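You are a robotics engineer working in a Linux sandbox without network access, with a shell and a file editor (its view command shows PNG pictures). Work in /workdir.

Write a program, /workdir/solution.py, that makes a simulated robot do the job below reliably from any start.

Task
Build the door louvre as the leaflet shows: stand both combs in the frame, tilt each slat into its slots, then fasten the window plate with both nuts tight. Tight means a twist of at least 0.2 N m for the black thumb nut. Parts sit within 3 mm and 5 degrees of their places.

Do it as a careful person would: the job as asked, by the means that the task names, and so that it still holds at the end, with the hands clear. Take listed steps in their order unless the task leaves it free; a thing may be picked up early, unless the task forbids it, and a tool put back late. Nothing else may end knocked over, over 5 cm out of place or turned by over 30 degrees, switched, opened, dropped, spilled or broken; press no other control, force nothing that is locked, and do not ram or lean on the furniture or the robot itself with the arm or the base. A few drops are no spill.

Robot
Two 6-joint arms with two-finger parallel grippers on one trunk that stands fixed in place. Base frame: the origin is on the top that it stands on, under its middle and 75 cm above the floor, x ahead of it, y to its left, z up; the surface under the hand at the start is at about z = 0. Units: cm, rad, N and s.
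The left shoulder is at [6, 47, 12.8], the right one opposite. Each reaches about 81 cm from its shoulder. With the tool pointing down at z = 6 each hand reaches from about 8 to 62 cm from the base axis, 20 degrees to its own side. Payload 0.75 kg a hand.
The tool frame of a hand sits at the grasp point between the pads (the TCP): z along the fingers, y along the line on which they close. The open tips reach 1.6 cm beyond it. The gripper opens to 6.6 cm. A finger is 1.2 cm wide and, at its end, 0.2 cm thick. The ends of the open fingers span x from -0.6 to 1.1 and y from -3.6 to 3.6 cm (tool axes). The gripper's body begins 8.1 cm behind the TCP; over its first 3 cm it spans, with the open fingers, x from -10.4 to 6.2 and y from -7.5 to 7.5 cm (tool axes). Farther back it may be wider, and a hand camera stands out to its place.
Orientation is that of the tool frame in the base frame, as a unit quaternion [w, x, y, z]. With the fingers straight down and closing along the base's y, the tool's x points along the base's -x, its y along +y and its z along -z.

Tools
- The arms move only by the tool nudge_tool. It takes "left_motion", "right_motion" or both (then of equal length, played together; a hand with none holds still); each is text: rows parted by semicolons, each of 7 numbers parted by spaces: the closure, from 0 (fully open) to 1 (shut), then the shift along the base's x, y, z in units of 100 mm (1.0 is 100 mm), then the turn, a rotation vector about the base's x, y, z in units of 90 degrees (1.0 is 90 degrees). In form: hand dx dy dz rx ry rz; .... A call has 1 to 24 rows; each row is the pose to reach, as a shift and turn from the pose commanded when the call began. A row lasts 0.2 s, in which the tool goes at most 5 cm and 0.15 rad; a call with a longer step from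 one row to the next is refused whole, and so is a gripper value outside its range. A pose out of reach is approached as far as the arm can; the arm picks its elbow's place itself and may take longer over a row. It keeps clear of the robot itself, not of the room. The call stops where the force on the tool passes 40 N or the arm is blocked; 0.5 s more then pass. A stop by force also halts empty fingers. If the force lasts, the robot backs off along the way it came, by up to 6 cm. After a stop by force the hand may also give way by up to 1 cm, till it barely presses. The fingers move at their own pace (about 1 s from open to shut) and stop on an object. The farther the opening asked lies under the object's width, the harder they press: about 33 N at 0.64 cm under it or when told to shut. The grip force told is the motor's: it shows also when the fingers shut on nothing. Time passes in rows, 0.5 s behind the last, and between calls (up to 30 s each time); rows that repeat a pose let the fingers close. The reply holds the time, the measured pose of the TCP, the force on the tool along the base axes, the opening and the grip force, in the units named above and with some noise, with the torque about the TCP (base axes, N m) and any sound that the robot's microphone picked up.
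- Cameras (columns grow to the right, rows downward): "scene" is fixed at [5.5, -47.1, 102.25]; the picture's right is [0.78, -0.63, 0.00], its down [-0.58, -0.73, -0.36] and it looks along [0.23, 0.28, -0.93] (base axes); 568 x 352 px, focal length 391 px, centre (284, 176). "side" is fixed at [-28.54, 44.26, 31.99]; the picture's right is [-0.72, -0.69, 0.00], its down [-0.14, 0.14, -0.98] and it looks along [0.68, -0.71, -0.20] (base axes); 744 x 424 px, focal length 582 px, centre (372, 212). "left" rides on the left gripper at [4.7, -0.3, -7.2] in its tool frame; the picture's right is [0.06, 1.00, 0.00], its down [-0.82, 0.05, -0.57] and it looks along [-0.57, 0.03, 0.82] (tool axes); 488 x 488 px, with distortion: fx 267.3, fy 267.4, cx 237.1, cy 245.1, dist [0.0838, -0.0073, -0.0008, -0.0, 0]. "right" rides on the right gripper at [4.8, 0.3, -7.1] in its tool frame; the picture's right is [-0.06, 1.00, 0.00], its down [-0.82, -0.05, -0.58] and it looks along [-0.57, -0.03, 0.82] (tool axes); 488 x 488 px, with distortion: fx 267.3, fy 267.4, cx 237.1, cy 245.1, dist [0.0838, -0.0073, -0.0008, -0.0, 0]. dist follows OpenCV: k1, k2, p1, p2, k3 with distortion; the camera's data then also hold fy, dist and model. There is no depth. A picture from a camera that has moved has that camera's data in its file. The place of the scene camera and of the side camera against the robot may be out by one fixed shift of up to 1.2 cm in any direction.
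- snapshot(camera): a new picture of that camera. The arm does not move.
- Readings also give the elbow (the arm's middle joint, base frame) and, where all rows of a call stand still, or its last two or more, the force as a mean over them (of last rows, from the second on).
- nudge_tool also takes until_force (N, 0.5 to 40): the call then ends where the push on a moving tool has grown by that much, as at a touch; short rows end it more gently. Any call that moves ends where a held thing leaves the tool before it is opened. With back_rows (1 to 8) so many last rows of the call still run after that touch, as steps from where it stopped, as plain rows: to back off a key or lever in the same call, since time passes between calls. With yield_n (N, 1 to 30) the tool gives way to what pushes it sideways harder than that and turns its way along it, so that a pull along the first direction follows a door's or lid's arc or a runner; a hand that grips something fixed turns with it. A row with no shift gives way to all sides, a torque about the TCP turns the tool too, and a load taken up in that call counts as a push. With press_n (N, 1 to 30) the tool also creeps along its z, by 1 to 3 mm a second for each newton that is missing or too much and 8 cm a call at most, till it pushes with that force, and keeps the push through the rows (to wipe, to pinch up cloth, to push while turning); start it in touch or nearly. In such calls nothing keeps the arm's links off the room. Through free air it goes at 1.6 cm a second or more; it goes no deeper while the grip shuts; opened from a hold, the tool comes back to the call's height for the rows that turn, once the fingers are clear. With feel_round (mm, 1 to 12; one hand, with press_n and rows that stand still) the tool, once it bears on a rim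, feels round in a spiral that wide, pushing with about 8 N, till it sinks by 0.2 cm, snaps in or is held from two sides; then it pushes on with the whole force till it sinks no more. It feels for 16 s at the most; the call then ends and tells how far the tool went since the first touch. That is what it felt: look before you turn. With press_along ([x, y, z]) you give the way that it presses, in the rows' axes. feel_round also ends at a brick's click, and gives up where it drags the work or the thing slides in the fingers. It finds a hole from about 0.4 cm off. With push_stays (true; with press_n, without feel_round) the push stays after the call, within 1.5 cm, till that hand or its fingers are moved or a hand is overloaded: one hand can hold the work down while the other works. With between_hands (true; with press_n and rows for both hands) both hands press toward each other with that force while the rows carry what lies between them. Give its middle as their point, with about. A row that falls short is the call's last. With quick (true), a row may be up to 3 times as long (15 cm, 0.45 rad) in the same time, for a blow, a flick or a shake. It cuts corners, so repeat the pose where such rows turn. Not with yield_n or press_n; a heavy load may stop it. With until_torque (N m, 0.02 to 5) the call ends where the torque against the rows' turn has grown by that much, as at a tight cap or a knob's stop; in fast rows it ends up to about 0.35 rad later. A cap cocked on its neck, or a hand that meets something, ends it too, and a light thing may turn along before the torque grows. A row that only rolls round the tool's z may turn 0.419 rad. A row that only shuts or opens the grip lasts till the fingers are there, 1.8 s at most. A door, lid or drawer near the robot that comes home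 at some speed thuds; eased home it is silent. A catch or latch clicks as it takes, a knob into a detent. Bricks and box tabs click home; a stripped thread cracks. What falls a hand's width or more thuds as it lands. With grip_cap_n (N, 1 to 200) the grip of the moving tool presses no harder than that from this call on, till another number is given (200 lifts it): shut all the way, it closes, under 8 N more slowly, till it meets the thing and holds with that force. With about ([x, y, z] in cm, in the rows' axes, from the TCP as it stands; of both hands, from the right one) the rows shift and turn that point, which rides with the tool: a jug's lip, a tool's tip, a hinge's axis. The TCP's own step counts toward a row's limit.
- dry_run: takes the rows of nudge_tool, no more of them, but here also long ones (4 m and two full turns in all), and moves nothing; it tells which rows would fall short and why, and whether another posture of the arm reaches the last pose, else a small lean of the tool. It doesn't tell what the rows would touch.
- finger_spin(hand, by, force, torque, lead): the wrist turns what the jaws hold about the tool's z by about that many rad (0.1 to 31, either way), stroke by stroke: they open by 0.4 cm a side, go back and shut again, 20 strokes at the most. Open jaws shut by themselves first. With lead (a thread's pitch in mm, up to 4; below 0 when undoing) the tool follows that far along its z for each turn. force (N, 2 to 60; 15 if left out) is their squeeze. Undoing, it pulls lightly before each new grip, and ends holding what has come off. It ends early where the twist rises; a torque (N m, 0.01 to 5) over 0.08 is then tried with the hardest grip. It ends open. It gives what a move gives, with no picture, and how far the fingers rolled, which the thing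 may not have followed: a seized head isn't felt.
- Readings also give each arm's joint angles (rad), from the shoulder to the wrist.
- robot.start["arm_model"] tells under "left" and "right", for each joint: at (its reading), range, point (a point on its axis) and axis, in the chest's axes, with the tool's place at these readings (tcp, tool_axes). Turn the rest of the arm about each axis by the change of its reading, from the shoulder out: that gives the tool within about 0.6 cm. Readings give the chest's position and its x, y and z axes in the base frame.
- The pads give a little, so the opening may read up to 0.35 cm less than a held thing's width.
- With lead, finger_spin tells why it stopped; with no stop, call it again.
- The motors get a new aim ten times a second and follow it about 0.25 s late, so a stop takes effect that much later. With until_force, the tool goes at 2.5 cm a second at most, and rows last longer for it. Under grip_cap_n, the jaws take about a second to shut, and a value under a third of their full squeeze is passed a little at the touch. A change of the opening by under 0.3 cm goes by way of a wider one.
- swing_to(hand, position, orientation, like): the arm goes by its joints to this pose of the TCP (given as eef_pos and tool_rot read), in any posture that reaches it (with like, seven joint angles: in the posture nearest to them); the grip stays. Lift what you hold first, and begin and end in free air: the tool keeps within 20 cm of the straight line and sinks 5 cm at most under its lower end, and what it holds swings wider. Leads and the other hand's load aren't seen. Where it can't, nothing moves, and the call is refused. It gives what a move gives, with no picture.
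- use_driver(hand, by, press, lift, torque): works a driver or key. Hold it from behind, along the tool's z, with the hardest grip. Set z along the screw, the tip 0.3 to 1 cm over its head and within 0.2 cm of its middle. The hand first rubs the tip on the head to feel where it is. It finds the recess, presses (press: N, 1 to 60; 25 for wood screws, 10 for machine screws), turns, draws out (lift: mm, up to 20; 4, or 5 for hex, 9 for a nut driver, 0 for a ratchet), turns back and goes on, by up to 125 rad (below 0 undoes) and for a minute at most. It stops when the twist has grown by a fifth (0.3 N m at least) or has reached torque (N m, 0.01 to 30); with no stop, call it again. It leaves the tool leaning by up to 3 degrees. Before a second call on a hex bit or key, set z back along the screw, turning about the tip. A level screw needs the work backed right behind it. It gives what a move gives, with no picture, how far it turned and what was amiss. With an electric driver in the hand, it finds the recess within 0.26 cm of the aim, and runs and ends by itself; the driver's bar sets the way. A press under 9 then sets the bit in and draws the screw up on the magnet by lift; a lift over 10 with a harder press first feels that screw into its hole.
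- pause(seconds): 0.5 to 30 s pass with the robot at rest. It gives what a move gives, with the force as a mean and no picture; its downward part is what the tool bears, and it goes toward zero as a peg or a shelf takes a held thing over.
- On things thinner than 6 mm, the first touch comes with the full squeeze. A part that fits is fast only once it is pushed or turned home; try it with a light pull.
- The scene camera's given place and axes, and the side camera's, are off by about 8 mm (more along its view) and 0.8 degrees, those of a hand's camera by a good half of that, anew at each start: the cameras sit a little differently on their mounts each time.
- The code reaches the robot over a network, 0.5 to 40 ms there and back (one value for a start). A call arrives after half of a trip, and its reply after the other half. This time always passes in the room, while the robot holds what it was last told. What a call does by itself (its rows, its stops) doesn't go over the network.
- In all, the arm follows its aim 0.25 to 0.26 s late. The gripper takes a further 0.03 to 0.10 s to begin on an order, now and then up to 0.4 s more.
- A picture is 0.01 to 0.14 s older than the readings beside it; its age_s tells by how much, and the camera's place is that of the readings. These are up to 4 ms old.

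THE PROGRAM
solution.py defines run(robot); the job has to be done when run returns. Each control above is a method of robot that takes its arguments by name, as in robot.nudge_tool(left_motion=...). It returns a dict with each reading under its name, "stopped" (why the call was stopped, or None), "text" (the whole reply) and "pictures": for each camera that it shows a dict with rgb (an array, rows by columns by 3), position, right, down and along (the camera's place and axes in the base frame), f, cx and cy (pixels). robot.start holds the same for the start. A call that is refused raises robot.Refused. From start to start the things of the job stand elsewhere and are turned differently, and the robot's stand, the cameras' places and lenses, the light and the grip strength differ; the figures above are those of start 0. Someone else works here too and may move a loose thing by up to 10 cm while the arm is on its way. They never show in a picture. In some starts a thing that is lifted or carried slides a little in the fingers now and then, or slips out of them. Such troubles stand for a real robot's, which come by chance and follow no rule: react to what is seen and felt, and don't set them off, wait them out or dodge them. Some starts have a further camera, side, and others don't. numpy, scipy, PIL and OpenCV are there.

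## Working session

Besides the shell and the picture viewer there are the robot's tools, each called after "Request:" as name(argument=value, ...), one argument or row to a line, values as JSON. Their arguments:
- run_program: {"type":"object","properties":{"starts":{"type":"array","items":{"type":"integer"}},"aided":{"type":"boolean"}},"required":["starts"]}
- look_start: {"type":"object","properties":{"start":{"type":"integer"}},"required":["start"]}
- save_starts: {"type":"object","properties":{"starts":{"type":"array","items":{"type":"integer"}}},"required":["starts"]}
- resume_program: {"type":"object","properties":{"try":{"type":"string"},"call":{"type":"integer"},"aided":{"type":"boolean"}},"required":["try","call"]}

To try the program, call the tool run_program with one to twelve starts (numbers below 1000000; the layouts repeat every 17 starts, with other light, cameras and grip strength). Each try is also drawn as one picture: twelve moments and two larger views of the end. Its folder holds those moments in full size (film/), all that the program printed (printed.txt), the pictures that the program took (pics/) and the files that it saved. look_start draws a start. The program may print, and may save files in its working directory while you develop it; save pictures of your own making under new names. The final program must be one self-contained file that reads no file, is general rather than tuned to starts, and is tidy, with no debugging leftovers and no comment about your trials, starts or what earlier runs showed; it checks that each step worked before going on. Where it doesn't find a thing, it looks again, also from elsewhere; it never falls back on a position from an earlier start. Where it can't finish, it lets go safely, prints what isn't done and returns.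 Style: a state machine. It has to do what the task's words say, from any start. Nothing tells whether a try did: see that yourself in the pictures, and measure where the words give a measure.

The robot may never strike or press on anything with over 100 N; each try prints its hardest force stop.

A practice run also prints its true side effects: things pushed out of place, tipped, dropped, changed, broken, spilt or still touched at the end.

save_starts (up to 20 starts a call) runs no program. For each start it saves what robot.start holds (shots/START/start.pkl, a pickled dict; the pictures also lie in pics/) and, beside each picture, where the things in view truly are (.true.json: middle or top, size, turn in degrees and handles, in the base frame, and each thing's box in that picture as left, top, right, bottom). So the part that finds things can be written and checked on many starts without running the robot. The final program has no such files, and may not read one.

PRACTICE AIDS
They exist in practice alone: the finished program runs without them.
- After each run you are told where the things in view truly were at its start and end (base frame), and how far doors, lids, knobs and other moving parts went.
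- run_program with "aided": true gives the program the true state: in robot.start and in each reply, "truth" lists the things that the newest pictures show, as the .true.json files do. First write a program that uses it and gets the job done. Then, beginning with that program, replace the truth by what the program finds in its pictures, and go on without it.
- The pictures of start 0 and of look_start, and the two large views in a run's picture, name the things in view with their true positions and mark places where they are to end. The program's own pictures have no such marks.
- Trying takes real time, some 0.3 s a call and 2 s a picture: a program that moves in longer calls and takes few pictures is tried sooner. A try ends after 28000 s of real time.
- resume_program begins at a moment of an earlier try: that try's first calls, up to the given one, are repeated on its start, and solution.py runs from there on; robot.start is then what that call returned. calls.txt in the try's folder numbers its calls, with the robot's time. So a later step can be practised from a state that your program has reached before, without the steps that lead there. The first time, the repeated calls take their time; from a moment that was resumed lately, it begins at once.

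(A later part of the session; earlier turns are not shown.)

```bash
cd /workdir; cat src/40_bench.py src/45_search.py; cat dev/dbg.py
```

```text
# ---------------------------------------------------------------------------------------------
# What lies where
# ---------------------------------------------------------------------------------------------

class Part:
    """A thing on the bench. Grip is its pose in the tool that holds it, seat that in the frame once fitted."""

    def __init__(self, shape, place=None):
        self.shape, self.place = shape, place
        self.holder, self.grip, self.seat, self.on_rest = None, None, None, place is not None

    @property
    def pose(self):
        return self.holder.pose @ self.grip if self.holder else self.place

    @pose.setter
    def pose(self, pose):
        self.place, self.grip = pose, inv(self.holder.pose) @ pose if self.holder else None

    def give_to(self, arm):
        pose = self.pose
        if self.holder:
            self.holder.load = None
        if arm:
            arm.load = self
        self.holder, self.on_rest = arm, False
        self.pose = pose


def kit_parts(board):
    rests = ([(BOARD, shift()), (FRAME, FRAME_REST), (PLATE, PLATE_REST)]
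             + [(COMB, rest) for rest in COMB_RESTS] + [(SLAT, rest) for rest in SLAT_RESTS])
    return [Part(shape, board @ rest) for shape, rest in rests]


def find_board(view):
    """The kitting board's pose in a fixed camera's picture, from its green and the blue combs; or None."""
    cell, into = 0.5, inv(view.told)
    ground = np.stack(np.meshgrid(np.arange(-10, 90, cell), np.arange(-90, 70, cell), [2.0]), -1)[:, :, 0]
    points = carry(into, ground)
    green, blue = ((view.at(mask, view.project(points)) & view.shows(points)).astype(np.float32)
                   for mask in (view.is_green, view.is_blue))
    patch = np.stack(np.meshgrid(*[np.arange(-45, 45.1, cell)] * 2, [0.0]), -1)[:, :, 0]

    def covers(pose, half):
        return (np.abs(carry(inv(pose), patch)[..., :2]) < half).all(-1).astype(np.float32)

    guesses = []
    for yaw in range(0, 360, 3):
        combs = sum(covers(rz(yaw) @ rest, np.add(COMB_HALF, 0.5)) for rest in COMB_RESTS)
        score = (cv2.filter2D(green, -1, covers(rz(yaw), BOARD_HALF), borderType=cv2.BORDER_CONSTANT)
                 + cv2.filter2D(blue, -1, 3 * combs, borderType=cv2.BORDER_CONSTANT))
        guesses.append((score.max(), yaw, *ground.reshape(-1, 3)[score.argmax(), :2]))
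    _, yaw, x, y = max(guesses)
    board = into @ shift(x, y) @ rz(yaw)
    for cov, tries in ((spread(1.2, (0.8, 0.8, 2)), 400), (spread(0.3, 0.4), 20)):
        fit = view.fit([(part.shape, part.pose) for part in kit_parts(board)], board, cov, tries=tries)
        board = fit.pose
    board = view.told @ board
    return shift(*board[:2, 3]) @ turn(EZ * np.arctan2(board[1, 0], board[0, 0])) if fit.good(0.45, 400) else None


class Bench:
    """The parts, and the looks that keep them and the arms' calibration up to date."""

    def __init__(self, robot, body):
        self.robot, self.body, self.parts = robot, body, []

    def lay_out(self, board):
        self.parts = kit_parts(board) + [Part(NUT), Part(NUT)]
        self.board, self.frame = self.parts[:2]
        self.frame.seat = shift()

    def picture(self, camera):
        return View(self.robot.snapshot(camera=camera)["pictures"][camera])

    def known(self, *besides):
        return [part for part in self.parts if part.pose is not None and part not in besides]

    def terrain(self, *besides, spare=1.5):
        bodies = [(part.shape, part.pose) for part in self.known(*besides) if not part.holder]
        return Terrain(bodies + [(LEAFLET, self.board.pose)], spare)

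    @staticmethod
    def bodies(view, parts):
        return [(part.shape, inv(view.camera) @ part.pose) for part in parts]

    def learn_mount(self, arm, view):
        """Finds the camera's place on the hand from where the fingers show."""
        calibration = arm.calibration
        mount = calibration.mount()
        fit = view.fit([(finger_edges(arm.width), inv(mount))], np.eye(4), spread(0.4, 0.35), tries=120)
        if fit.good(0.85):
            calibration.learn(calibration.mount, mount @ inv(fit.pose), fit.cov + spread(0.05, 0.1))
        return fit.good(0.85)

    def look(self, arm, view=None):
        """Takes a picture with the hand's camera and calibrates the arm on the parts that lie still."""
        view = view or self.picture(arm.side)
        view.camera = arm.camera
        for hand in self.body.arms:
            block_fingers(view, inv(hand.pose) @ view.camera, hand.width)
        model = arm.calibration.camera_model(arm.joints)
        doubt = arm.calibration.doubt(model)
        still = [part for part in self.parts if part.on_rest or part.seat is not None]
        tries = int(np.clip(200 * np.sqrt(np.trace(doubt[:3, :3])), 20, 600))
        fit = view.fit(self.bodies(view, still), np.eye(4), doubt + spread(0.12, 0.25),
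                       self.bodies(view, self.known(*still)), tries)
        view.kit, view.calibrated = fit, fit.good(0.6, 120)
        if view.calibrated:
            arm.calibration.learn(model, view.camera @ inv(fit.pose), fit.cov + spread(0.025, 0.05))
            view.camera = arm.camera
        return view

    def measure(self, view, part, cov, guess=None, tries=40):
        """Fits one part near a guess, with this covariance in its own frame; the fit's pose is in the world."""
        pose = inv(view.camera) @ (part.pose if guess is None else guess)
        fit = view.fit([(part.shape, pose)], pose, cov, self.bodies(view, self.known(part)), tries)
        fit.pose = view.camera @ fit.pose
        return fit

    def update(self, view, part, cov, share=0.7, points=25):
        """Moves the part to where the picture shows it; tells whether it does."""
        fit = self.measure(view, part, cov, tries=120)
        if fit.good(share, points):
            part.pose = fit.pose
        return fit.good(share, points)

    def follow_frame(self, view):
        """The frame has a little play in its stops; moves it, with all that is in it, to where it shows."""
        parts = [part for part in self.parts if part.seat is not None]
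        rest = inv(view.camera) @ self.board.pose @ FRAME_REST
        fit = view.fit([(part.shape, rest @ part.seat) for part in parts], rest,
                       spread((0.1, 0.1, 0.05), (0.1, 0.1, 0.3)), self.bodies(view, self.known(*parts)), 20)
        for part in parts if fit.good(0.6, 60) else ():
            part.pose = view.camera @ fit.pose @ part.seat
        return view


class Finder:
    """Finds a loose part in a hand camera's picture, wherever and however it has come to lie."""

    CELL, LEVELS = 0.2, (0.0, BOARD_TOP, 2.7, BOARD_TOP + WALL_TOP + 0.1)
    NUT_TILTS = [rz(yaw) @ rx(tilt) for tilt in (25, 55, 90, 135) for yaw in range(0, 360, 45)]

    def __init__(self, bench, view, part):
        self.bench, self.view, self.part, self.nut = bench, view, part, part.shape is NUT
        self.logs = np.log(view.soft + 20 * view.light)
        self.terrain = bench.terrain(part, spare=0)
        self.coloured = view.is_blue if part.shape.blue else ~(view.is_green | view.is_blue)
        self.unexplained = 1 - view.blocked
        if self.nut:
            self.coloured = self.coloured & view.is_black
        else:
            for pixel in view.project(view.outline(bench.bodies(view, bench.known(part)))[:, :3]):
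                cv2.circle(self.unexplained, np.round(pixel).astype(int).tolist(), 3, 0, -1)

    def dark_spots(self, pixels, shown):
        dark = (self.view.at(self.coloured, pixels) & shown).astype(np.float32)
        inner, outer = (cv2.GaussianBlur(dark, (0, 0), size / self.CELL) for size in (0.7, 1.8))
        yield shift(), (inner - outer) / 2

    def outlines(self, pixels, shown):
        """Correlates the edges' directions, as doubled angles, with those of the part's upper face."""
        plan = cv2.remap(self.logs, pixels.astype(np.float32), None, cv2.INTER_LINEAR)
        plan = plan - 0.7 * plan.mean(2, keepdims=True)
        slope = (cv2.Sobel(plan, cv2.CV_32F, 1, 0) + 1j * cv2.Sobel(plan, cv2.CV_32F, 0, 1)) ** 2
        field = shown * -slope.sum(2) / (np.abs(slope).sum(2) + 0.1)
        real, imaginary = (cv2.GaussianBlur(half.astype(np.float32), (0, 0), 1.0) for half in (field.real, field.imag))
        face = self.part.shape.table[self.part.shape.table[:, 8] > 0.5]
        for yaw in range(0, 180, 4):
            place, along = (np.exp(1j * yaw * DEG) * (face[:, i] + 1j * face[:, i + 1]) for i in (0, 3))
            kernel = np.zeros((141, 141), complex)
            cells = np.round(np.array([place.imag, place.real]) / self.CELL).astype(int) + 70
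            kernel[tuple(cells)] = along ** 2 * (1 + 2 * np.abs(face[:, 4])) / len(face)
            yield rz(yaw), cv2.filter2D(real, -1, kernel.real) + cv2.filter2D(imaginary, -1, kernel.imag)

    def guesses(self, count):
        """The likeliest places on the levels that a part can lie on, as (level, pose)."""
        view, board, found, best = self.view, self.bench.board.pose, [], []
        span, leaflet = int(1.4 * self.part.shape.table[:, 0].max() / self.CELL), Terrain([(LEAFLET, board)], 0)
        for level in self.LEVELS:
            grid = np.meshgrid(np.arange(-30, 22, self.CELL), np.arange(-52, 52, self.CELL), level + 0.2 + 0.8 * self.nut)
            ground = carry(board, np.stack(grid, -1)[:, :, 0])
            points, heights = carry(inv(view.camera), ground), self.terrain.under(ground)
            pixels = view.project(points)
            borne = cv2.dilate((np.abs(heights - level) < 0.5).astype(np.uint8), np.ones((span, span))) > 0
            borne &= (heights < level + 1.6) & (np.linalg.norm(points, axis=2) < 40)
            borne &= (grid[0][:, :, 0] < BOARD_HALF[0] + 6 * self.nut) & (leaflet.under(ground) == 0)
            shown = view.shows(points) & (view.at(self.unexplained, pixels) > 0)
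            for attitude, score in (self.dark_spots if self.nut else self.outlines)(pixels, shown):
                score = (score * borne).astype(np.float32)
                peaks = (score >= cv2.dilate(score, np.ones((11, 11), np.uint8))) & (score > 0.1)
                found += [(value, level, shift(*point - board[:3, 3]) @ board @ attitude)
                          for value, point in zip(score[peaks], ground[peaks])]
        for _, level, pose in sorted(found, key=lambda guess: -guess[0]):
            if len(best) < count and all(np.linalg.norm(gap(pose, other) * (1, 1, 1, 4, 4, 4)) > 1.1 for _, other in best):
                best.append((level, pose))
        return best

    def trials(self, level, pose):
        """The poses to fit from, each with its covariance and a bonus for lying as things mostly do."""
        if not self.nut:
            for flip in HALF_TURNS if self.part.shape is COMB else HALF_TURNS[:1]:
                yield pose @ flip, spread((0.4, 0.4, 0.03), (0.3, 0.3, 3)), 0.04
                yield pose @ flip, spread((0.5, 0.5, 0.9), (14, 8, 4)), 0.0
            return
        eye = self.view.camera[:3, 3]
        for attitude in [shift(), rx(180)] + self.NUT_TILTS:
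            height = level - carry(attitude, NUT.table[:, :3])[:, 2].min()
            place = shift(*eye + (pose[:3, 3] - eye) * (height - eye[2]) / (pose[2, 3] - eye[2])) @ attitude
            if abs(attitude[2, 2]) > 0.99:
                yield place, spread((0.3, 0.3, 0.04), (0.5, 0.5, 0.01)), 0.04 + 0.02 * attitude[2, 2]
            else:
                yield place, spread(0.27, (12, 12, 0.01)), 0.0

    def stands_out(self, pose):
        """How well a part at this pose has its own colour, and another one round it, from 0 to 1."""
        view, shape = self.view, self.part.shape
        pose = inv(view.camera) @ pose
        pixels = view.project(carry(pose, shape.table[:, :3]))
        low, high = np.clip([pixels.min(0) - 6, pixels.max(0) + 7], 0, view.size).astype(int)
        window = slice(low[1], high[1]), slice(low[0], high[0])
        grid = np.stack(np.meshgrid(np.arange(low[0], high[0]), np.arange(low[1], high[1])), -1)
        rays = view.rays(grid)
        mask = view.hidden(rays * 200, [(shape, pose)]).reshape(grid.shape[:2]).astype(np.uint8)
        near = rays * (pose[:3, 2] @ pose[:3, 3] / (rays @ pose[:3, 2]))[:, None] if not self.nut else rays * pose[2, 3]
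        seen = ~view.hidden(near * 0.97, self.bench.bodies(view, self.bench.known(self.part))).reshape(mask.shape)
        seen &= view.blocked[window] == 0
        inside = (cv2.erode(mask, np.ones((3, 3))) > 0) & seen
        band = (cv2.dilate(mask, np.ones((9, 9))) > cv2.dilate(mask, np.ones((5, 5)))) & seen
        if not inside.any() or not band.any():
            return 0.0
        logs, weight = self.logs[window], inside.astype(np.float32)[..., None]
        own = cv2.GaussianBlur(logs * weight, (0, 0), 3) / (cv2.GaussianBlur(weight, (0, 0), 3)[..., None] + 1e-6)
        change = np.linalg.norm(logs - own - 0.6 * (logs - own).mean(2, keepdims=True), axis=2)
        return (self.coloured[window] & (change < 0.22))[inside].mean() * (change > 0.09)[band].mean()

    def attempt(self, pose, cov, bonus):
        """Fits the part from this pose; gives the share of its edges that agree, and the trial to go on with."""
        fit = self.bench.measure(self.view, self.part, cov, pose, 20)
        least = (0.18 if self.nut else 0.22) * len(self.part.shape.table)
        return fit.matched.sum() / max(fit.visible.sum(), least) + bonus, fit.pose, cov, bonus

    def candidates(self):
        """The best fits near each guess, as (merit, pose), the likeliest first."""
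        alike, found = [other for other in self.bench.known(self.part) if other.shape is self.part.shape], []
        for level, guess in self.guesses(6):
            fits = [self.attempt(*trial) for trial in self.trials(level, guess)]
            for count in (6, 3, 2):
                fits = sorted((fit for fit in fits if fit[0] > 0.4), key=lambda fit: -fit[0])[:count]
                fits = [max(fit, self.attempt(*fit[1:]), key=lambda fit: fit[0]) for fit in fits]
            found += [(share + 0.5 * (self.stands_out(pose) - 1), pose) for share, pose, *_ in fits
                      if all(distance(pose, other.pose) > 1.5 + 0.7 * self.nut for other in alike)]
        return sorted(found, key=lambda fit: -fit[0])

    def find(self):
        """The poses at which such a part shows, one on each line of sight."""
        eye, poses = self.view.camera[:3, 3], []
        for merit, pose in self.candidates():
            sight = unit(pose[:3, 3] - eye)
            if merit > 0.73 and all(np.linalg.norm(np.cross(sight, other[:3, 3] - eye)) > 1.2 for other in poses):
                poses.append(pose)
        return poses
import pickle,time,io,base64,traceback,zlib
np.set_printoptions(linewidth=200,suppress=True,precision=2)
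D=np.array([1,1,1,57.3,57.3,57.3])
class Spy:
    def __init__(s,robot,n=0): s.r=robot; s.n=n; s.start=robot.start; s.Refused=robot.Refused; s.truth=robot.start.get('truth'); s.clock=0; s.t0=time.time(); s.last=robot.start
    def __getattr__(s,name):
        def call(**kw):
            s.n+=1
            try: r=getattr(s.r,name)(**kw)
            except s.Refused as e: print('  REFUSED',s.n,name,str(e)[:300]); raise
            if r.get('truth'): s.truth=r['truth']
            s.clock=r.get('clock',s.clock); s.last=r
            extra=[l for l in r.get('text','').split('\n') if l and not l.startswith(('clock','left_','right_','chest','left j','right j','stops so')) ]
            if name!='snapshot' and (extra or r.get('stopped')): print('  SAYS',s.n,name,' | '.join(extra)[:600],'| stopped=',str(r.get('stopped'))[:80])
            return r
        return call
def draw(v,bodies,screens=(),sc=2,text=None):
    im=cv2.resize(np.clip(v.rgb[:,:,::-1],0,255).astype(np.uint8),None,fx=sc,fy=sc,interpolation=cv2.INTER_CUBIC)
    rows=v.outline(bodies,screens) if bodies else []
    if len(rows):
        px,n,_=v.linearise(rows,np.eye(4)); off=v.edge_offsets(px,n,2)
        for p,o,r in zip(px,off,rows):
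            c=(0,255,0) if abs(o)<.5+r[6] else (0,0,255)
            cv2.circle(im,tuple(np.round(((p+.5)*sc-.5)*8).astype(int)),7,c,-1,cv2.LINE_AA,3)
    if v.rgb.shape[0]==v.rgb.shape[1]: im=np.ascontiguousarray(im[::-1,::-1])
    if text: cv2.putText(im,text,(5,40),0,.7,(0,255,255),2)
    return im
SHAPES=dict(COMB=COMB,SLAT=SLAT,PLATE=PLATE,NUT=NUT,FRAME=FRAME,BOARD=BOARD)
CLASSES={c.__name__:c for c in list(globals().values()) if isinstance(c,type) and c.__module__==__name__}
def freeze(obj,robot):
    class P(pickle.Pickler):
        def persistent_id(s,o):
            if o is robot: return 'robot'
            if isinstance(o,type) and CLASSES.get(o.__name__) is o: return 'c:'+o.__name__
            if isinstance(o,Shape): return [k for k,v in SHAPES.items() if v is o][0]
    f=io.BytesIO(); P(f,2).dump(obj); return f.getvalue()
def thaw(data,robot):
    class U(pickle.Unpickler):
        def persistent_load(s,k): return robot if k=='robot' else CLASSES[k[2:]] if k[:2]=='c:' else SHAPES[k]
    return U(io.BytesIO(data)).load()
G={}
def wrap(cls,name):
    def deco(f):
        old=getattr(cls,name); setattr(cls,name,lambda s,*a,**k:f(old,s,*a,**k))
    return deco
def st(tag,a,goal):
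    r=G['r']; print('%4d %5.1f %-5s %s'%(r.n,r.clock,tag,a.side[0]),gap(goal@shift(*TIP),a.pose@shift(*TIP))*D,'F',a.force,'w',a.width)
@wrap(Body,'move')
def _(old,s,*paths):
    try: old(s,*paths)
    finally:
        for p in paths: st('move',p.arm,p.end)
@wrap(Body,'push')
def _(old,s,p,**k): r=old(s,p,**k); st('push',p.arm,p.end); return r
@wrap(Body,'grip')
def _(old,s,a,o): g=a.pose; old(s,a,o); st('grip',a,g)
@wrap(Bench,'look')
def _(old,s,a,view=None):
    v=old(s,a,view); f=v.kit; v.n=G['r'].n; print('%4d       look  %s %.2f %d'%(v.n,a.side[0],f.share,f.matched.sum()),f.six*D)
    open('v%03d%s.pkl'%(v.n,a.side[0]),'wb').write(freeze(dict(bench=s,camera=v.camera),G['r'])); return v
@wrap(Bench,'measure')
def _(old,s,v,part,cov,*a,**k):
    f=old(s,v,part,cov,*a,**k)
    if not G.get('quiet'):
        print('           meas    %.2f %d'%(f.share,f.matched.sum()),f.six*D)
        B=s.bodies(v,s.known(part))+[(part.shape,inv(v.camera)@f.pose)]
        cv2.imwrite('d%03d.jpg'%G['r'].n,draw(v,B,sc=1.5,text='%d %s'%(G['r'].n,G.get('state',''))))
    return f
def traced(name,old):
    def state(s,*a):
        r=G['r']; G['state']=name; print('== %s call %d t %.0f real %.0f steps left %d'%(name,r.n,r.clock,time.time()-r.t0,len(s.steps)))
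        open('s%03d.pkl'%r.n,'wb').write(freeze((s,name),r)) if not a else 0
        return old(s,*a)
    state.__name__=name; return state
import re as _re
for _n in STATES: setattr(Job,_n,traced(_n,getattr(Job,_n)))
def upgrade(b):
    """old pickles -> new bench"""
    if hasattr(b.frame,'fitted'):
        F=b.board.pose@FRAME_REST; old=b.frame.pose
        for p in b.parts:
            p.seat=None
            if p.fitted:
                seats={COMB:COMB_SEATS,SLAT:SLAT_SEATS,PLATE:[PLATE_SEAT],NUT:NUT_SEATS}[p.shape]
                p.seat=min(seats,key=lambda s:np.linalg.norm((old@s-p.pose)[:3,3])); p.pose=F@p.seat
            del p.fitted
        b.frame.seat=shift(); b.frame.pose=F
def begin(robot):
    if RESUME:
        r=G['r']=Spy(robot,RESUME[0]); job,name=thaw(zlib.decompress(base64.b64decode(RESUME[1])),r); upgrade(job.bench); return job,getattr(job,name)
    r=G['r']=Spy(robot); job=Job(r); return job,job.locate
@wrap(Finder,'candidates')
def _(old,s): s.merits=old(s); return s.merits
@wrap(Finder,'find')
def _(old,s):
    q=G.get('quiet'); G['quiet']=1; r=old(s); G['quiet']=q; K=shift(36.2,-24.5)@inv(s.bench.board.pose)
    print('           find   ',['%.2f %s %d'%(m,np.round(carry(K,P[:3,3]),1),np.degrees(np.arccos(min(1,P[2,2])))) for m,P in s.merits[:4]])
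    cv2.imwrite('d%03d.jpg'%G['r'].n,draw(s.view,[(s.part.shape,inv(s.view.camera)@P) for P in r[:1]],sc=1.5,text='%d find'%G['r'].n)); return r
@wrap(Bench,'follow_frame')
def _(old,s,v):
    a=s.frame.pose; old(s,v); print('           frame          ',gap(a,s.frame.pose)*D,'tot',gap(s.board.pose@FRAME_REST,s.frame.pose)*D); return v
@wrap(Body,'roll')
def _(old,s,a,*k,**o):
    g=a.pose@shift(z=1); r=old(s,a,*k,**o); R=G['r']
    print('%4d %5.1f roll '%(R.n,R.clock),(a.pose@shift(z=1))[:3,3]-g[:3,3],'q6 %.3f'%a.joints[5],'F',a.force,'T %.2f'%a.torque,R.last['right_ft_torque'],'w',a.width,a.squeeze,r); return r
@wrap(Job,'check')
def _(old,s):
    try: return old(s)
    finally:
        T=[t for t in G['r'].truth or [] if NAMES[s.part.shape].split()[-1] in t['name'] and ('comb' in t['name'])==(s.part.shape is COMB)]
        c=carry(shift(36.2,-24.5)@FRAME_REST,s.steps[0][1][:3,3]); t=min(T,key=lambda t:np.linalg.norm(t['centre']-c),default=None)
        if t: print('   TRUTH',t['name'],t['centre']-c,t['yaw'],t['tilt'],'  seen',None if s.part.pose is None else gap(s.seat,s.part.pose)*D)
Job.check.__name__='check'
def run(robot):
    job,state=begin(robot); job.run(state); print('END',G['r'].n,G['r'].clock,time.time()-G['r'].t0)
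```

```bash
cd /workdir; sed -n 160,200p runs/020_start25/printed.txt | cut -c1-200; echo ......; sed -n 245,310p runs/020_start25/printed.txt | cut -c1-200
```

```text
  86 128.5 move  l [ 0.14  0.03  0.08 -0.17  0.13  0.2 ] F [-2.5  3.2  1.6] w 5.4
  87 129.6 grip  l [-0.01 -0.07 -0.03 -0.    0.08 -0.08] F [-1.3  3.4  0.2] w 3.48
  88 130.5 grip  r [ 0.02 -0.03  0.01  0.    0.08 -0.08] F [ 1.   1.5 -3.3] w 5.19
  89 132.1 move  r [ 0.04  0.12 -0.05 -0.09 -0.18  0.14] F [ 1.1  1.1 -2.4] w 6.59
== hand_over call 89 t 132 real 210 steps left 12
  90 137.1 move  l [ 0.02 -0.12  0.04 -0.03 -0.04 -0.18] F [ 2.6 -3.3 -3.1] w 3.48
  90 137.1 move  r [ 0.1  -0.12 -0.03 -0.3   0.21 -0.3 ] F [ 1.   0.2 -2.3] w 2.02
  91       look  l 0.91 469 [-0.09  0.03  0.02 -0.14  0.21 -0.1 ]
           meas    0.91 61 [-0.06  0.03  0.06 -0.41  0.96  0.12]
  92       look  r 0.80 1041 [-0.01 -0.04 -0.    0.13  0.04 -0.08]
           meas    0.98 113 [ 0.   -0.   -0.01 -0.71 -0.62  0.01]
  93 139.6 move  r [-0.09  0.   -0.1  -0.11  0.07 -0.08] F [-0.8 -0.3  2.1] w 2.02
  94 140.5 grip  r [ 0.01 -0.02 -0.22 -0.33 -0.01 -0.16] F [-1.7 -1.5  1.6] w 0.09
  95 141.5 grip  l [-0.07  0.02  0.15 -0.16 -0.08  0.07] F [ 2.  -2.6 -0.6] w 5.17
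  96 142.8 move  l [-0.01 -0.03  0.01 -0.04 -0.33 -0.22] F [ 1.2 -2.2 -1. ] w 6.58
== gauge call 96 t 143 real 226 steps left 12
  97       look  l 0.87 1194 [-0.04  0.04 -0.09 -0.11  0.14 -0.  ]
           meas    0.84 70 [-0.04  0.01 -0.05  0.05  0.29  0.02]
Setback in gauge: the part sits askew in the pinch
== relay call 97 t 143 real 227 steps left 12
  98 144.8 move  r [-0.13  0.01 -0.04 -0.16 -0.02 -0.34] F [0.7 3.4 0.4] w 0.08
  98 144.8 move  l [-0.17 -0.04  0.03 -0.12  0.31 -0.05] F [ 1.4 -2.6 -2.2] w 5.38
  99       look  l 0.89 1140 [ 0.03  0.01  0.09 -0.12  0.13 -0.22]
           meas    0.80 67 [ 0.03  0.   -0.08  0.02  0.1  -0.14]
 100 147.0 move  l [ 0.06  0.21 -0.09  0.25  0.02 -0.06] F [-1.3  2.7  0.8] w 5.38
 101 148.6 grip  l [ 0.03 -0.13  0.   -0.2   0.39  0.24] F [-0.4  2.5 -0.4] w 3.48
 102 149.7 grip  r [ 0.   -0.    0.01 -0.05 -0.01  0.45] F [ 0.5  1.  -0.1] w 1.78
 103 151.2 move  r [ 0.07 -0.07  0.02  0.03 -0.3   0.26] F [ 0.3  0.  -2. ] w 6.6
== hand_over call 103 t 151 real 239 steps left 12
 104 152.9 move  l [-0.    0.   -0.13 -0.07 -0.05  0.04] F [ 1.2 -2.8 -2.3] w 3.48
 104 152.9 move  r [ 0.04  0.07 -0.16 -0.07  0.11 -0.24] F [ 0.4 -0.4  2.2] w 2.05
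 105       look  l 0.92 497 [-0.03  0.02 -0.02  0.    0.13 -0.15]
           meas    0.97 66 [-0.03 -0.01  0.09  0.49  0.19 -0.06]
 106       look  r 0.78 887 [ 0.01  0.04 -0.   -0.1  -0.02 -0.05]
           meas    0.81 93 [ 0.04  0.01  0.03 -0.36 -0.47 -0.01]
 107 155.3 move  r [-0.01  0.07  0.04 -0.1  -0.18 -0.09] F [0.7 0.6 1.6] w 2.05
 108 156.5 grip  r [-0.01 -0.05 -0.16 -0.24  0.1  -0.05] F [-0.1  0.9  0.5] w 0.08
 109 157.4 grip  l [ 0.06  0.03  0.05 -0.    0.    0.16] F [ 1.2 -2.2 -1.8] w 5.17
 110 158.7 move  l [-0.06 -0.13  0.11 -0.3  -0.12 -0.12] F [ 1.4 -2.4 -1.9] w 6.58
== gauge call 110 t 159 real 251 steps left 12
 111       look  l 0.87 1023 [ 0.06 -0.01  0.03 -0.03  0.03 -0.05]
......
 133 193.0 grip  r [ 0.02 -0.04 -0.    0.   -0.16 -0.16] F [-0.2  0.6  0.5] w 5.17
 134 194.6 move  r [ 0.09  0.17  0.08  0.22 -0.42  0.23] F [ 1.1  1.8 -2.3] w 6.58
== hand_over call 134 t 195 real 311 steps left 11
 135 199.8 move  l [ 0.14  0.06 -0.02 -0.11  0.1   0.04] F [ 2.4 -2.6 -2.3] w 3.48
 135 199.8 move  r [ 0.11 -0.28  0.18  0.07 -0.   -0.25] F [ 0.9  0.9 -1.2] w 1.99
 136       look  l 0.92 345 [ 0.03 -0.03 -0.03 -0.03  0.09 -0.11]
           meas    0.91 60 [ 0.02  0.01  0.05 -0.4  -1.29 -0.26]
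 137       look  r 0.78 975 [-0.03 -0.02  0.02  0.24  0.08  0.04]
           meas    1.00 110 [-0.    0.   -0.02  0.59  0.63  0.01]
 138 202.2 move  r [ 0.13 -0.02 -0.12 -0.26 -0.21  0.38] F [-0.9 -0.6  1.2] w 1.99
 139 203.3 grip  r [-0.   -0.03 -0.26 -0.31  0.1  -0.39] F [-0.8  0.2  1. ] w 0.09
 140 204.3 grip  l [-0.    0.01  0.02 -0.08 -0.   -0.16] F [ 0.8 -1.  -1.7] w 5.17
 141 205.6 move  l [ 0.09 -0.03  0.04 -0.05 -0.16 -0.22] F [ 1.6 -2.5 -1.4] w 6.58
== gauge call 141 t 206 real 333 steps left 11
 142       look  l 0.90 1118 [ 0.05 -0.01 -0.02 -0.07 -0.03 -0.02]
           meas    0.74 61 [-0.01 -0.03 -0.05  0.07 -0.37  0.  ]
Setback in gauge: the part sits askew in the pinch
== relay call 142 t 206 real 335 steps left 11
 143 207.6 move  r [-0.    0.03 -0.08 -0.2   0.1  -0.12] F [0.8 3.  0.1] w 0.08
 143 207.6 move  l [-0.05 -0.11 -0.04 -0.07  0.09 -0.18] F [ 2.  -2.4 -1.7] w 5.38
 144       look  l 0.89 1038 [ 0.04 -0.03  0.06 -0.13  0.05 -0.12]
           meas    0.72 61 [-0.03 -0.01 -0.09 -0.03 -0.08  0.06]
 145 209.7 move  l [ 0.03  0.13 -0.06  0.02  0.11  0.3 ] F [-1.6  3.4  1.3] w 5.38
 146 210.8 grip  l [-0.01 -0.05 -0.01  0.   -0.   -0.  ] F [-1.3  3.1  1.6] w 3.48
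 147 211.8 grip  r [-0.02  0.04 -0.01  0.22  0.14 -0.08] F [0.1 3.2 0.2] w 1.78
 148 213.3 move  r [-0.01  0.04  0.01  0.26 -0.14  0.05] F [ 0.8  0.1 -1.2] w 6.6
== hand_over call 148 t 213 real 349 steps left 11
 149 214.4 move  l [ 0.03 -0.09  0.04  0.05 -0.07 -0.35] F [ 0.3  0.5 -2.7] w 3.48
 149 214.4 move  r [ 0.02  0.   -0.01 -0.08  0.11 -0.06] F [-2.4 -2.1 -0.6] w 2.02
 150       look  l 0.93 381 [ 0.01 -0.02 -0.02 -0.05  0.04  0.02]
           meas    0.94 64 [ 0.02  0.02  0.1  -0.75 -0.69  0.17]
 151       look  r 0.78 912 [ 0.05  0.02  0.01 -0.06 -0.04  0.07]
           meas    0.79 89 [-0.04 -0.   -0.03  0.49  0.63 -0.  ]
 152 216.9 move  r [-0.   -0.04 -0.02  0.04 -0.01 -0.38] F [ 0.  -0.2  1.3] w 2.02
 153 217.8 grip  r [ 0.05 -0.01 -0.1  -0.11 -0.02 -0.02] F [-0.4 -0.1  2.1] w 0.09
 154 218.9 grip  l [-0.05 -0.05  0.    0.03 -0.24 -0.24] F [-0.5 -1.  -1.4] w 5.17
 155 220.2 move  l [ 0.09 -0.1   0.09 -0.11 -0.42 -0.12] F [ 0.6 -2.9 -2. ] w 6.58
== gauge call 155 t 220 real 363 steps left 11
 156       look  l 0.89 1124 [ 0.04  0.05 -0.    0.08 -0.05  0.01]
           meas    0.84 69 [ 0.04 -0.03 -0.01  0.05 -0.15 -0.04]
Setback in gauge: the part sits askew in the pinch
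== relay call 156 t 220 real 365 steps left 11
 157 222.7 move  r [ 0.05  0.01 -0.   -0.09 -0.26 -0.13] F [-1.  -2.7 -0.4] w 0.08
 157 222.7 move  l [-0.11 -0.02  0.03 -0.09 -0.17 -0.11] F [-2.1  1.7  1.6] w 5.38
 158       look  l 0.88 1031 [ 0.08 -0.02 -0.01  0.07 -0.03  0.01]
           meas    0.86 75 [-0.04  0.03 -0.05 -0.02  0.01  0.03]
 159 224.8 move  l [0.   0.08 0.12 0.   0.13 0.14] F [-2.3  2.3  1.5] w 5.38
 160 226.0 grip  l [ 0.07 -0.09 -0.09  0.23 -0.11  0.08] F [-3.1  3.1  0.8] w 3.48
 161 226.9 grip  r [ 0.01 -0.05  0.05 -0.11  0.01 -0.01] F [-0.6 -3.  -0.8] w 1.78
 162 228.4 move  r [-0.07 -0.03 -0.1   0.13  0.37  0.04] F [-0.7  0.3 -1.5] w 6.6
== hand_over call 162 t 228 real 378 steps left 11
 163 229.5 move  l [ 0.05  0.06 -0.18  0.26  0.13  0.1 ] F [ 3.2 -3.3 -1.9] w 3.48
 163 229.5 move  r [ 0.01  0.04  0.21  0.12 -0.14 -0.12] F [0.4 2.6 1.7] w 2.05
 164       look  l 0.90 341 [ 0.   -0.01 -0.02 -0.07  0.02 -0.08]
           meas    0.94 64 [-0.06 -0.    0.1   0.04  0.13  0.11]
 165       look  r 0.75 780 [ 0.01  0.01 -0.   -0.14 -0.03  0.09]
           meas    0.81 91 [-0.02 -0.01  0.04  0.13  0.46 -0.  ]
 166 232.0 move  r [ 0.03 -0.08  0.   -0.11 -0.21 -0.2 ] F [-0.5 -0.1  1. ] w 2.05
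 167 232.9 grip  r [-0.02 -0.01 -0.14 -0.24  0.02  0.08] F [-1.1  0.4  1.7] w 0.09
 168 233.8 grip  l [ 0.02  0.   -0.02  0.15 -0.1   0.08] F [ 2.6 -2.2 -1.8] w 5.17
 169 235.1 move  l [ 0.07 -0.09 -0.08  0.14  0.06  0.19] F [ 2.9 -2.9 -1.9] w 6.58
== gauge call 169 t 235 real 389 steps left 11
 170       look  l 0.88 1136 [ 0.06 -0.05 -0.02 -0.11 -0.02  0.  ]
           meas    0.95 79 [ 0.05 -0.01 -0.05 -0.08 -0.27 -0.18]
== slot call 170 t 235 real 391 steps left 11
 171 239.5 move  r [-0.07 -0.01 -0.15 -0.2   0.18  0.24] F [2.6 4.7 0.1] w 0.08
```

```bash
cd /workdir; sed -n 562,625p runs/020_start25/printed.txt | cut -c1-260; echo; sed -n 50,80p runs/020_start22/printed.txt | cut -c1-200; echo; sed -n 115,150p runs/020_start24/printed.txt | cut -c1-200
```

```text
           frame           [ 0.01  0.01 -0.03  0.08  0.    0.18] tot [ 0.04 -0.02 -0.04 -0.02  0.    0.04]
           meas    0.98 101 [ 0.03 -0.   -0.    0.75 -0.47 -0.02]
           meas    0.99 102 [ 0.01 -0.89  0.04 -1.55 -0.27 -0.14]
           meas    0.37 36 [ 0.02  0.21  0.    0.01  0.02 -0.15]
           meas    0.57 54 [ 0.04  0.55  0.    0.08 -0.26 -0.25]
   TRUTH louvre slat [ 0.1  -0.02 -0.06] 90.0 130   seen [ 0.03 -0.   -0.    0.75 -0.29 -0.37]
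== done call 294 t 422 real 693 steps left 6
== choose call 294 t 422 real 693 steps left 5
== pick call 294 t 422 real 693 steps left 5
 295 428.5 move  l [ 0.16 -0.2   0.12 -0.29 -0.29  0.11] F [-3.2  2.9 -0.4] w 6.59
 295 428.5 move  r [-0.24  0.03  0.09 -0.14 -0.05 -0.02] F [1.4 0.6 0.9] w 6.6
 296       look  l 0.97 257 [ 0.06  0.03 -0.06  0.18 -0.15  0.11]
           meas    1.00 96 [ 0.02 -0.03  0.01 -0.02  0.   -0.17]
 297 430.4 push  l [-0.09  0.15  0.01  0.18  0.05  0.31] F [ 0.9 -0.2  1.9] w 4.89
 298 431.8 grip  l [ 0.02  0.04 -0.05  0.    0.11 -0.11] F [-1.6  1.   4.1] w 3.5
 299 433.1 move  l [-0.11  0.21 -0.15  0.13  0.23 -0.13] F [-0.6 -0.6 -1.3] w 3.5
== carry_on call 299 t 433 real 707 steps left 5
== hand_over call 299 t 433 real 707 steps left 5
  SAYS 300 nudge_tool stopped in row 19 (left hand): the held thing left the tool; the commanded pose is now the measured one | stopped= stopped in row 19 (left hand): the held thing left the tool; the commanded pose 
 300 437.5 move  l [ -5.51   2.86  -0.23   1.43 -54.26 -30.24] F [-1.   0.7 -0.9] w 0.0
 300 437.5 move  r [  3.27 -17.95  -4.62  -0.24  15.05  -0.17] F [-0.1 -0.2  0.2] w 6.6
Setback in hand_over: a move was stopped
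== recover call 300 t 438 real 715 steps left 5
 301 438.5 grip  l [ 0.05  0.07  0.04  0.02 -0.56 -0.36] F [-0.7  1.3 -0.7] w 0.6
 302 439.8 push  l [ 0.75 -0.04  2.06 -1.95 -1.97 -0.03] F [ 3.1 -3.6 -1.6] w 0.6
== search call 302 t 440 real 718 steps left 5
 305 445.3 move  r [ 0.1   0.1   0.04  0.17 -0.11 -0.13] F [-1.7 -3.5 -1. ] w 6.58
 305 445.3 move  l [-0.02  0.22  0.1  -0.04 -0.16  0.12] F [ 2.  -3.   0.8] w 6.58
 306       look  r 0.82 340 [ 0.06  0.04  0.03 -0.09 -0.16 -0.03]
           find    ['1.00 [22.7 -5.6  1.4] 0', '0.98 [22.8 -5.6  1.3] 0', '0.98 [22.8 -5.6  1.3] 0', '0.94 [22.8 -5.7  0.2] 0']
== pick call 306 t 445 real 728 steps left 5
 307 452.0 move  l [-0.08  0.02 -0.04 -0.09  0.21 -0.13] F [-2.2  4.8 -1.7] w 6.58
 307 452.0 move  r [ 0.06 -0.02 -0.04 -0.03  0.06  0.09] F [0.4 2.2 1.7] w 6.58
 308       look  l 0.49 59 [-0.06 -0.04  0.03  0.08 -0.1  -0.05]
           find    ['1.04 [22.7 -5.7  1.4] 0', '1.00 [22.7 -5.7  1.3] 1', '0.78 [22.5 -5.2  0.2] 0', '0.74 [22.5 -5.2  0.2] 0']
 309 458.5 push  l [ 0.07 -0.22 -0.06 -0.3  -0.09  0.24] F [ 0.3 -0.9  0.2] w 4.88
 310 459.6 grip  l [ 0.08  0.03 -0.04  0.13 -0.33 -0.  ] F [ 1.4 -0.4  4.3] w 3.48
 311 461.0 move  l [ 0.05 -0.19 -0.38  0.26  0.07 -0.1 ] F [ 0.1  0.6 -1.3] w 3.48
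== carry_on call 311 t 461 real 751 steps left 5
== hand_over call 311 t 461 real 751 steps left 5
 313 468.1 move  l [ 0.16  0.1  -0.07  0.13 -0.01  0.02] F [ 2.5 -2.7 -1.7] w 3.48
 313 468.1 move  r [ 0.24 -0.09 -0.2  -0.34 -0.14 -0.05] F [-0.4 -2.6 -1.2] w 2.05
 314       look  l 0.85 390 [-0.09  0.01 -0.06  0.01  0.03 -0.18]
           meas    0.94 68 [ 0.15 -0.12 -0.21 -0.21  0.56 -0.38]
 315       look  r 0.84 840 [ 0.05 -0.04 -0.   -0.06 -0.1  -0.14]
           meas    0.98 122 [ 0.    0.    0.08 -0.38  0.02 -0.  ]
 316 470.4 move  r [-0.03  0.05 -0.08  0.01 -0.    0.08] F [ 0.  -0.2  1.4] w 2.05
 317 471.5 grip  r [ 0.04 -0.01 -0.04  0.13  0.14 -0.23] F [-0.6  0.4  1.9] w 0.08
 318 472.4 grip  l [ 0.15  0.01 -0.04  0.2   0.35  0.33] F [ 1.3 -1.8 -1.6] w 5.17
 319 473.8 move  l [-0.13 -0.06  0.14  0.1  -0.23 -0.44] F [ 2.3 -2.8 -0.8] w 6.58
== gauge call 319 t 474 real 772 steps left 5
 320       look  l 0.88 1056 [-0.    0.08  0.11  0.13 -0.02  0.01]
           meas    0.90 78 [-0.23 -0.1   0.22  0.5  -0.45  0.07]
== slot call 320 t 474 real 774 steps left 5
 321 479.2 move  r [-0.06 -0.14  0.35  0.04 -0.04 -0.11] F [0.9 1.8 0. ] w 0.08
 321 479.2 move  l [-0.08  0.    0.13 -0.16 -0.04 -0.11] F [-0.6 -0.2 -1.8] w 6.58
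 322       look  r 0.88 765 [-0.    0.07 -0.06  0.06 -0.09  0.03]
           frame           [-0.    0.02  0.06 -0.08  0.03 -0.19] tot [ 0.04 -0.    0.02 -0.1   0.03 -0.15]
           meas    0.89 83 [ 0.   -0.    0.03  0.13 -0.3   0.  ]
 323 480.7 move  r [-0.01  0.05  0.09  0.41 -0.2   0.05] F [2.  2.5 0.2] w 0.08
 324 482.3 push  r [-0.07 -0.01 -0.09  0.23  0.24  0.29] F [1.5 2.2 0.6] w 0.08
== slide_home call 324 t 482 real 788 steps left 5
 325 483.9 push  r [-0.01 -0.01 -0.05  0.28 -0.15 -0.12] F [-0.9  0.2  2.2] w 0.08
 326 485.0 grip  r [ 0.09 -0.12 -0.04 -0.52 -0.08  0.22] F [-1.1 -1.   2.7] w 0.74

  34  47.1 move  l [ 0.27  0.08  0.1  -0.23 -0.02 -0.15] F [ 2.5 -3.3 -1.7] w 6.59
== gauge call 34 t 47 real 75 steps left 14
  35       look  l 0.83 709 [ 0.03  0.03  0.07 -0.23  0.44  0.03]
           meas    0.98 166 [ 0.01 -0.08  0.21 -0.42  0.04 -0.07]
== stand call 35 t 47 real 77 steps left 14
  36  51.5 move  r [-0.27 -0.05 -0.12 -0.24 -0.02 -0.11] F [ 1.3 -0.1  0.4] w 0.23
  36  51.5 move  l [-0.03 -0.15  0.16 -0.26  0.14 -0.21] F [-2.8  4.3  0.3] w 6.59
  37       look  l 0.94 487 [-0.02  0.13 -0.02 -0.12  0.07 -0.  ]
           meas    0.88 203 [ 0.03  0.15 -0.09  0.14  0.01  0.46]
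  38       look  r 0.90 247 [ 0.03  0.1   0.04  0.26 -0.04 -0.02]
           frame           [ 0.01 -0.03  0.    0.02  0.01 -0.  ] tot [ 0.01 -0.03  0.    0.02  0.01 -0.  ]
           meas    0.84 146 [-0.   -0.   -0.01 -0.03 -0.1   0.  ]
  39  53.4 move  r [-0.09  0.13  0.21  0.54 -0.1   0.  ] F [0.  0.9 0.3] w 0.23
  40  54.5 move  r [ 0.17 -0.1   0.08 -0.03 -0.35 -0.01] F [0.5 0.3 1. ] w 0.23
  41  55.7 move  r [ 0.06  0.13  0.18  0.29  0.14 -0.02] F [-0.2  0.   0.4] w 0.23
  42  60.0 push  r [ 0.12 -0.05 -0.24 -0.04  0.05 -0.18] F [0.5 0.1 0.4] w 0.23
  43       look  l 0.93 483 [-0.    0.07 -0.02  0.12  0.07 -0.02]
           meas    0.86 144 [ 0.02  0.01 -0.02 -0.08  0.59  6.92]
  44  62.2 push  r [ 0.25  0.   -0.45 -0.29  0.37 -0.17] F [0.9 0.7 0.4] w 0.23
Setback in stand: the comb caught on the frame
== recover call 44 t 62 real 101 steps left 14
== carry_on call 44 t 62 real 101 steps left 14
== show call 44 t 62 real 101 steps left 14
  46  68.7 move  r [ 0.38  0.06 -0.36 -0.55  0.08 -0.17] F [2.4 2.4 0. ] w 0.23
  46  68.7 move  l [ 0.01  0.21 -0.04  0.04 -0.01 -0.01] F [ 2.3 -2.2 -0.3] w 6.59
== gauge call 46 t 69 real 112 steps left 14
  47       look  l 0.84 823 [ 0.01 -0.01  0.08 -0.27  0.37  0.09]
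           meas    0.99 175 [ 0.06 -0.15  0.22 -0.25  0.46  1.07]
== stand call 47 t 69 real 114 steps left 14
  48  73.5 move  r [-0.17 -0.01  0.25  0.06 -0.08  0.17] F [-0.7 -0.5  0. ] w 0.23
  48  73.5 move  l [-0.1  -0.3   0.15  0.04 -0.06 -0.41] F [-3.2  3.3  0.1] w 6.59

  68  98.4 move  l [ 0.08  0.08  0.34 -0.28 -0.16 -0.05] F [ 2.  -2.9 -1.3] w 6.59
== gauge call 68 t 98 real 162 steps left 13
  69       look  l 0.91 833 [ 0.08  0.09 -0.02  0.01 -0.04  0.07]
           meas    1.00 165 [ 0.   -0.05  0.1  -0.28 -0.09  0.01]
== stand call 69 t 98 real 163 steps left 13
  70 103.0 move  r [-0.07 -0.13 -0.28  0.03  0.39  0.05] F [ 0.5 -0.8  1.4] w 0.22
  70 103.0 move  l [-0.29 -0.16 -0.05 -0.35  0.4   0.05] F [-0.9  3.8  0. ] w 6.59
  71       look  l 0.92 831 [-0.04 -0.02 -0.01 -0.01 -0.01 -0.06]
           meas    0.92 251 [ 0.11  0.07 -0.05  0.18  0.13 -0.03]
  72       look  r 0.95 568 [-0.05  0.03 -0.    0.02  0.14  0.02]
           frame           [-0.02  0.03  0.07  0.07  0.03 -0.07] tot [ 0.02  0.02  0.06  0.05 -0.02 -0.06]
           meas    0.98 131 [ 0.    0.   -0.01  0.04  0.01 -0.  ]
  73 105.1 move  r [-0.01  0.05  0.19 -0.06 -0.1   0.  ] F [ 0.1 -0.3  0.6] w 0.22
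  74 106.2 move  r [ 0.05 -0.16 -0.04 -0.23 -0.1  -0.15] F [ 0.3 -0.2  0.2] w 0.22
  75 107.4 move  r [-0.    0.06 -0.01  0.19 -0.17 -0.14] F [0.9 1.1 1.2] w 0.22
  76 111.8 push  r [ 0.11 -0.18  0.08 -0.15  0.19 -0.4 ] F [-1.2 -2.4  2. ] w 0.24
  77       look  l 0.89 709 [-0.01  0.04  0.02  0.25  0.12 -0.02]
           meas    0.96 244 [-0.08 -0.02 -0.07  0.02  0.33 -4.6 ]
  78 113.7 push  r [ 0.15  0.18 -0.03 -0.03 -0.14 -0.28] F [ 0.9 -0.2 -1.2] w 0.22
Setback in stand: the comb caught on the frame
== recover call 78 t 114 real 187 steps left 13
== carry_on call 78 t 114 real 187 steps left 13
== show call 78 t 114 real 187 steps left 13
  80 120.7 move  r [ 0.02  0.28  0.11  0.12  0.08 -0.08] F [-1.  -3.9 -1.5] w 0.22
  80 120.7 move  l [-0.15 -0.   -0.05  0.08 -0.1  -0.04] F [ 0.1 -0.2  1.7] w 6.59
== gauge call 80 t 121 real 196 steps left 13
  81       look  l 0.90 1021 [ 0.08 -0.    0.08 -0.14  0.25 -0.15]
           meas    0.99 163 [-0.11 -0.06  0.14 -0.28  0.13  0.1 ]
== stand call 81 t 121 real 197 steps left 13
  82 125.8 move  r [-0.06 -0.16 -0.04 -0.08 -0.11 -0.08] F [ 0.3 -0.6  0.9] w 0.22
  82 125.8 move  l [ 0.1  -0.03 -0.05  0.07 -0.03  0.4 ] F [-1.2  3.9  1.4] w 6.59
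  83       look  l 0.91 836 [-0.02  0.03  0.02  0.13  0.03  0.06]
           meas    0.91 225 [ 0.07  0.09 -0.02  0.11 -0.23 -0.16]
  84       look  r 0.94 556 [-0.01  0.01 -0.   -0.    0.17 -0.13]
           frame           [ 0.01 -0.01 -0.   -0.    0.02  0.26] tot [0.03 0.02 0.06 0.04 0.   0.2 ]
           meas    0.95 126 [ 0.    0.   -0.01  0.05 -0.25 -0.  ]
```

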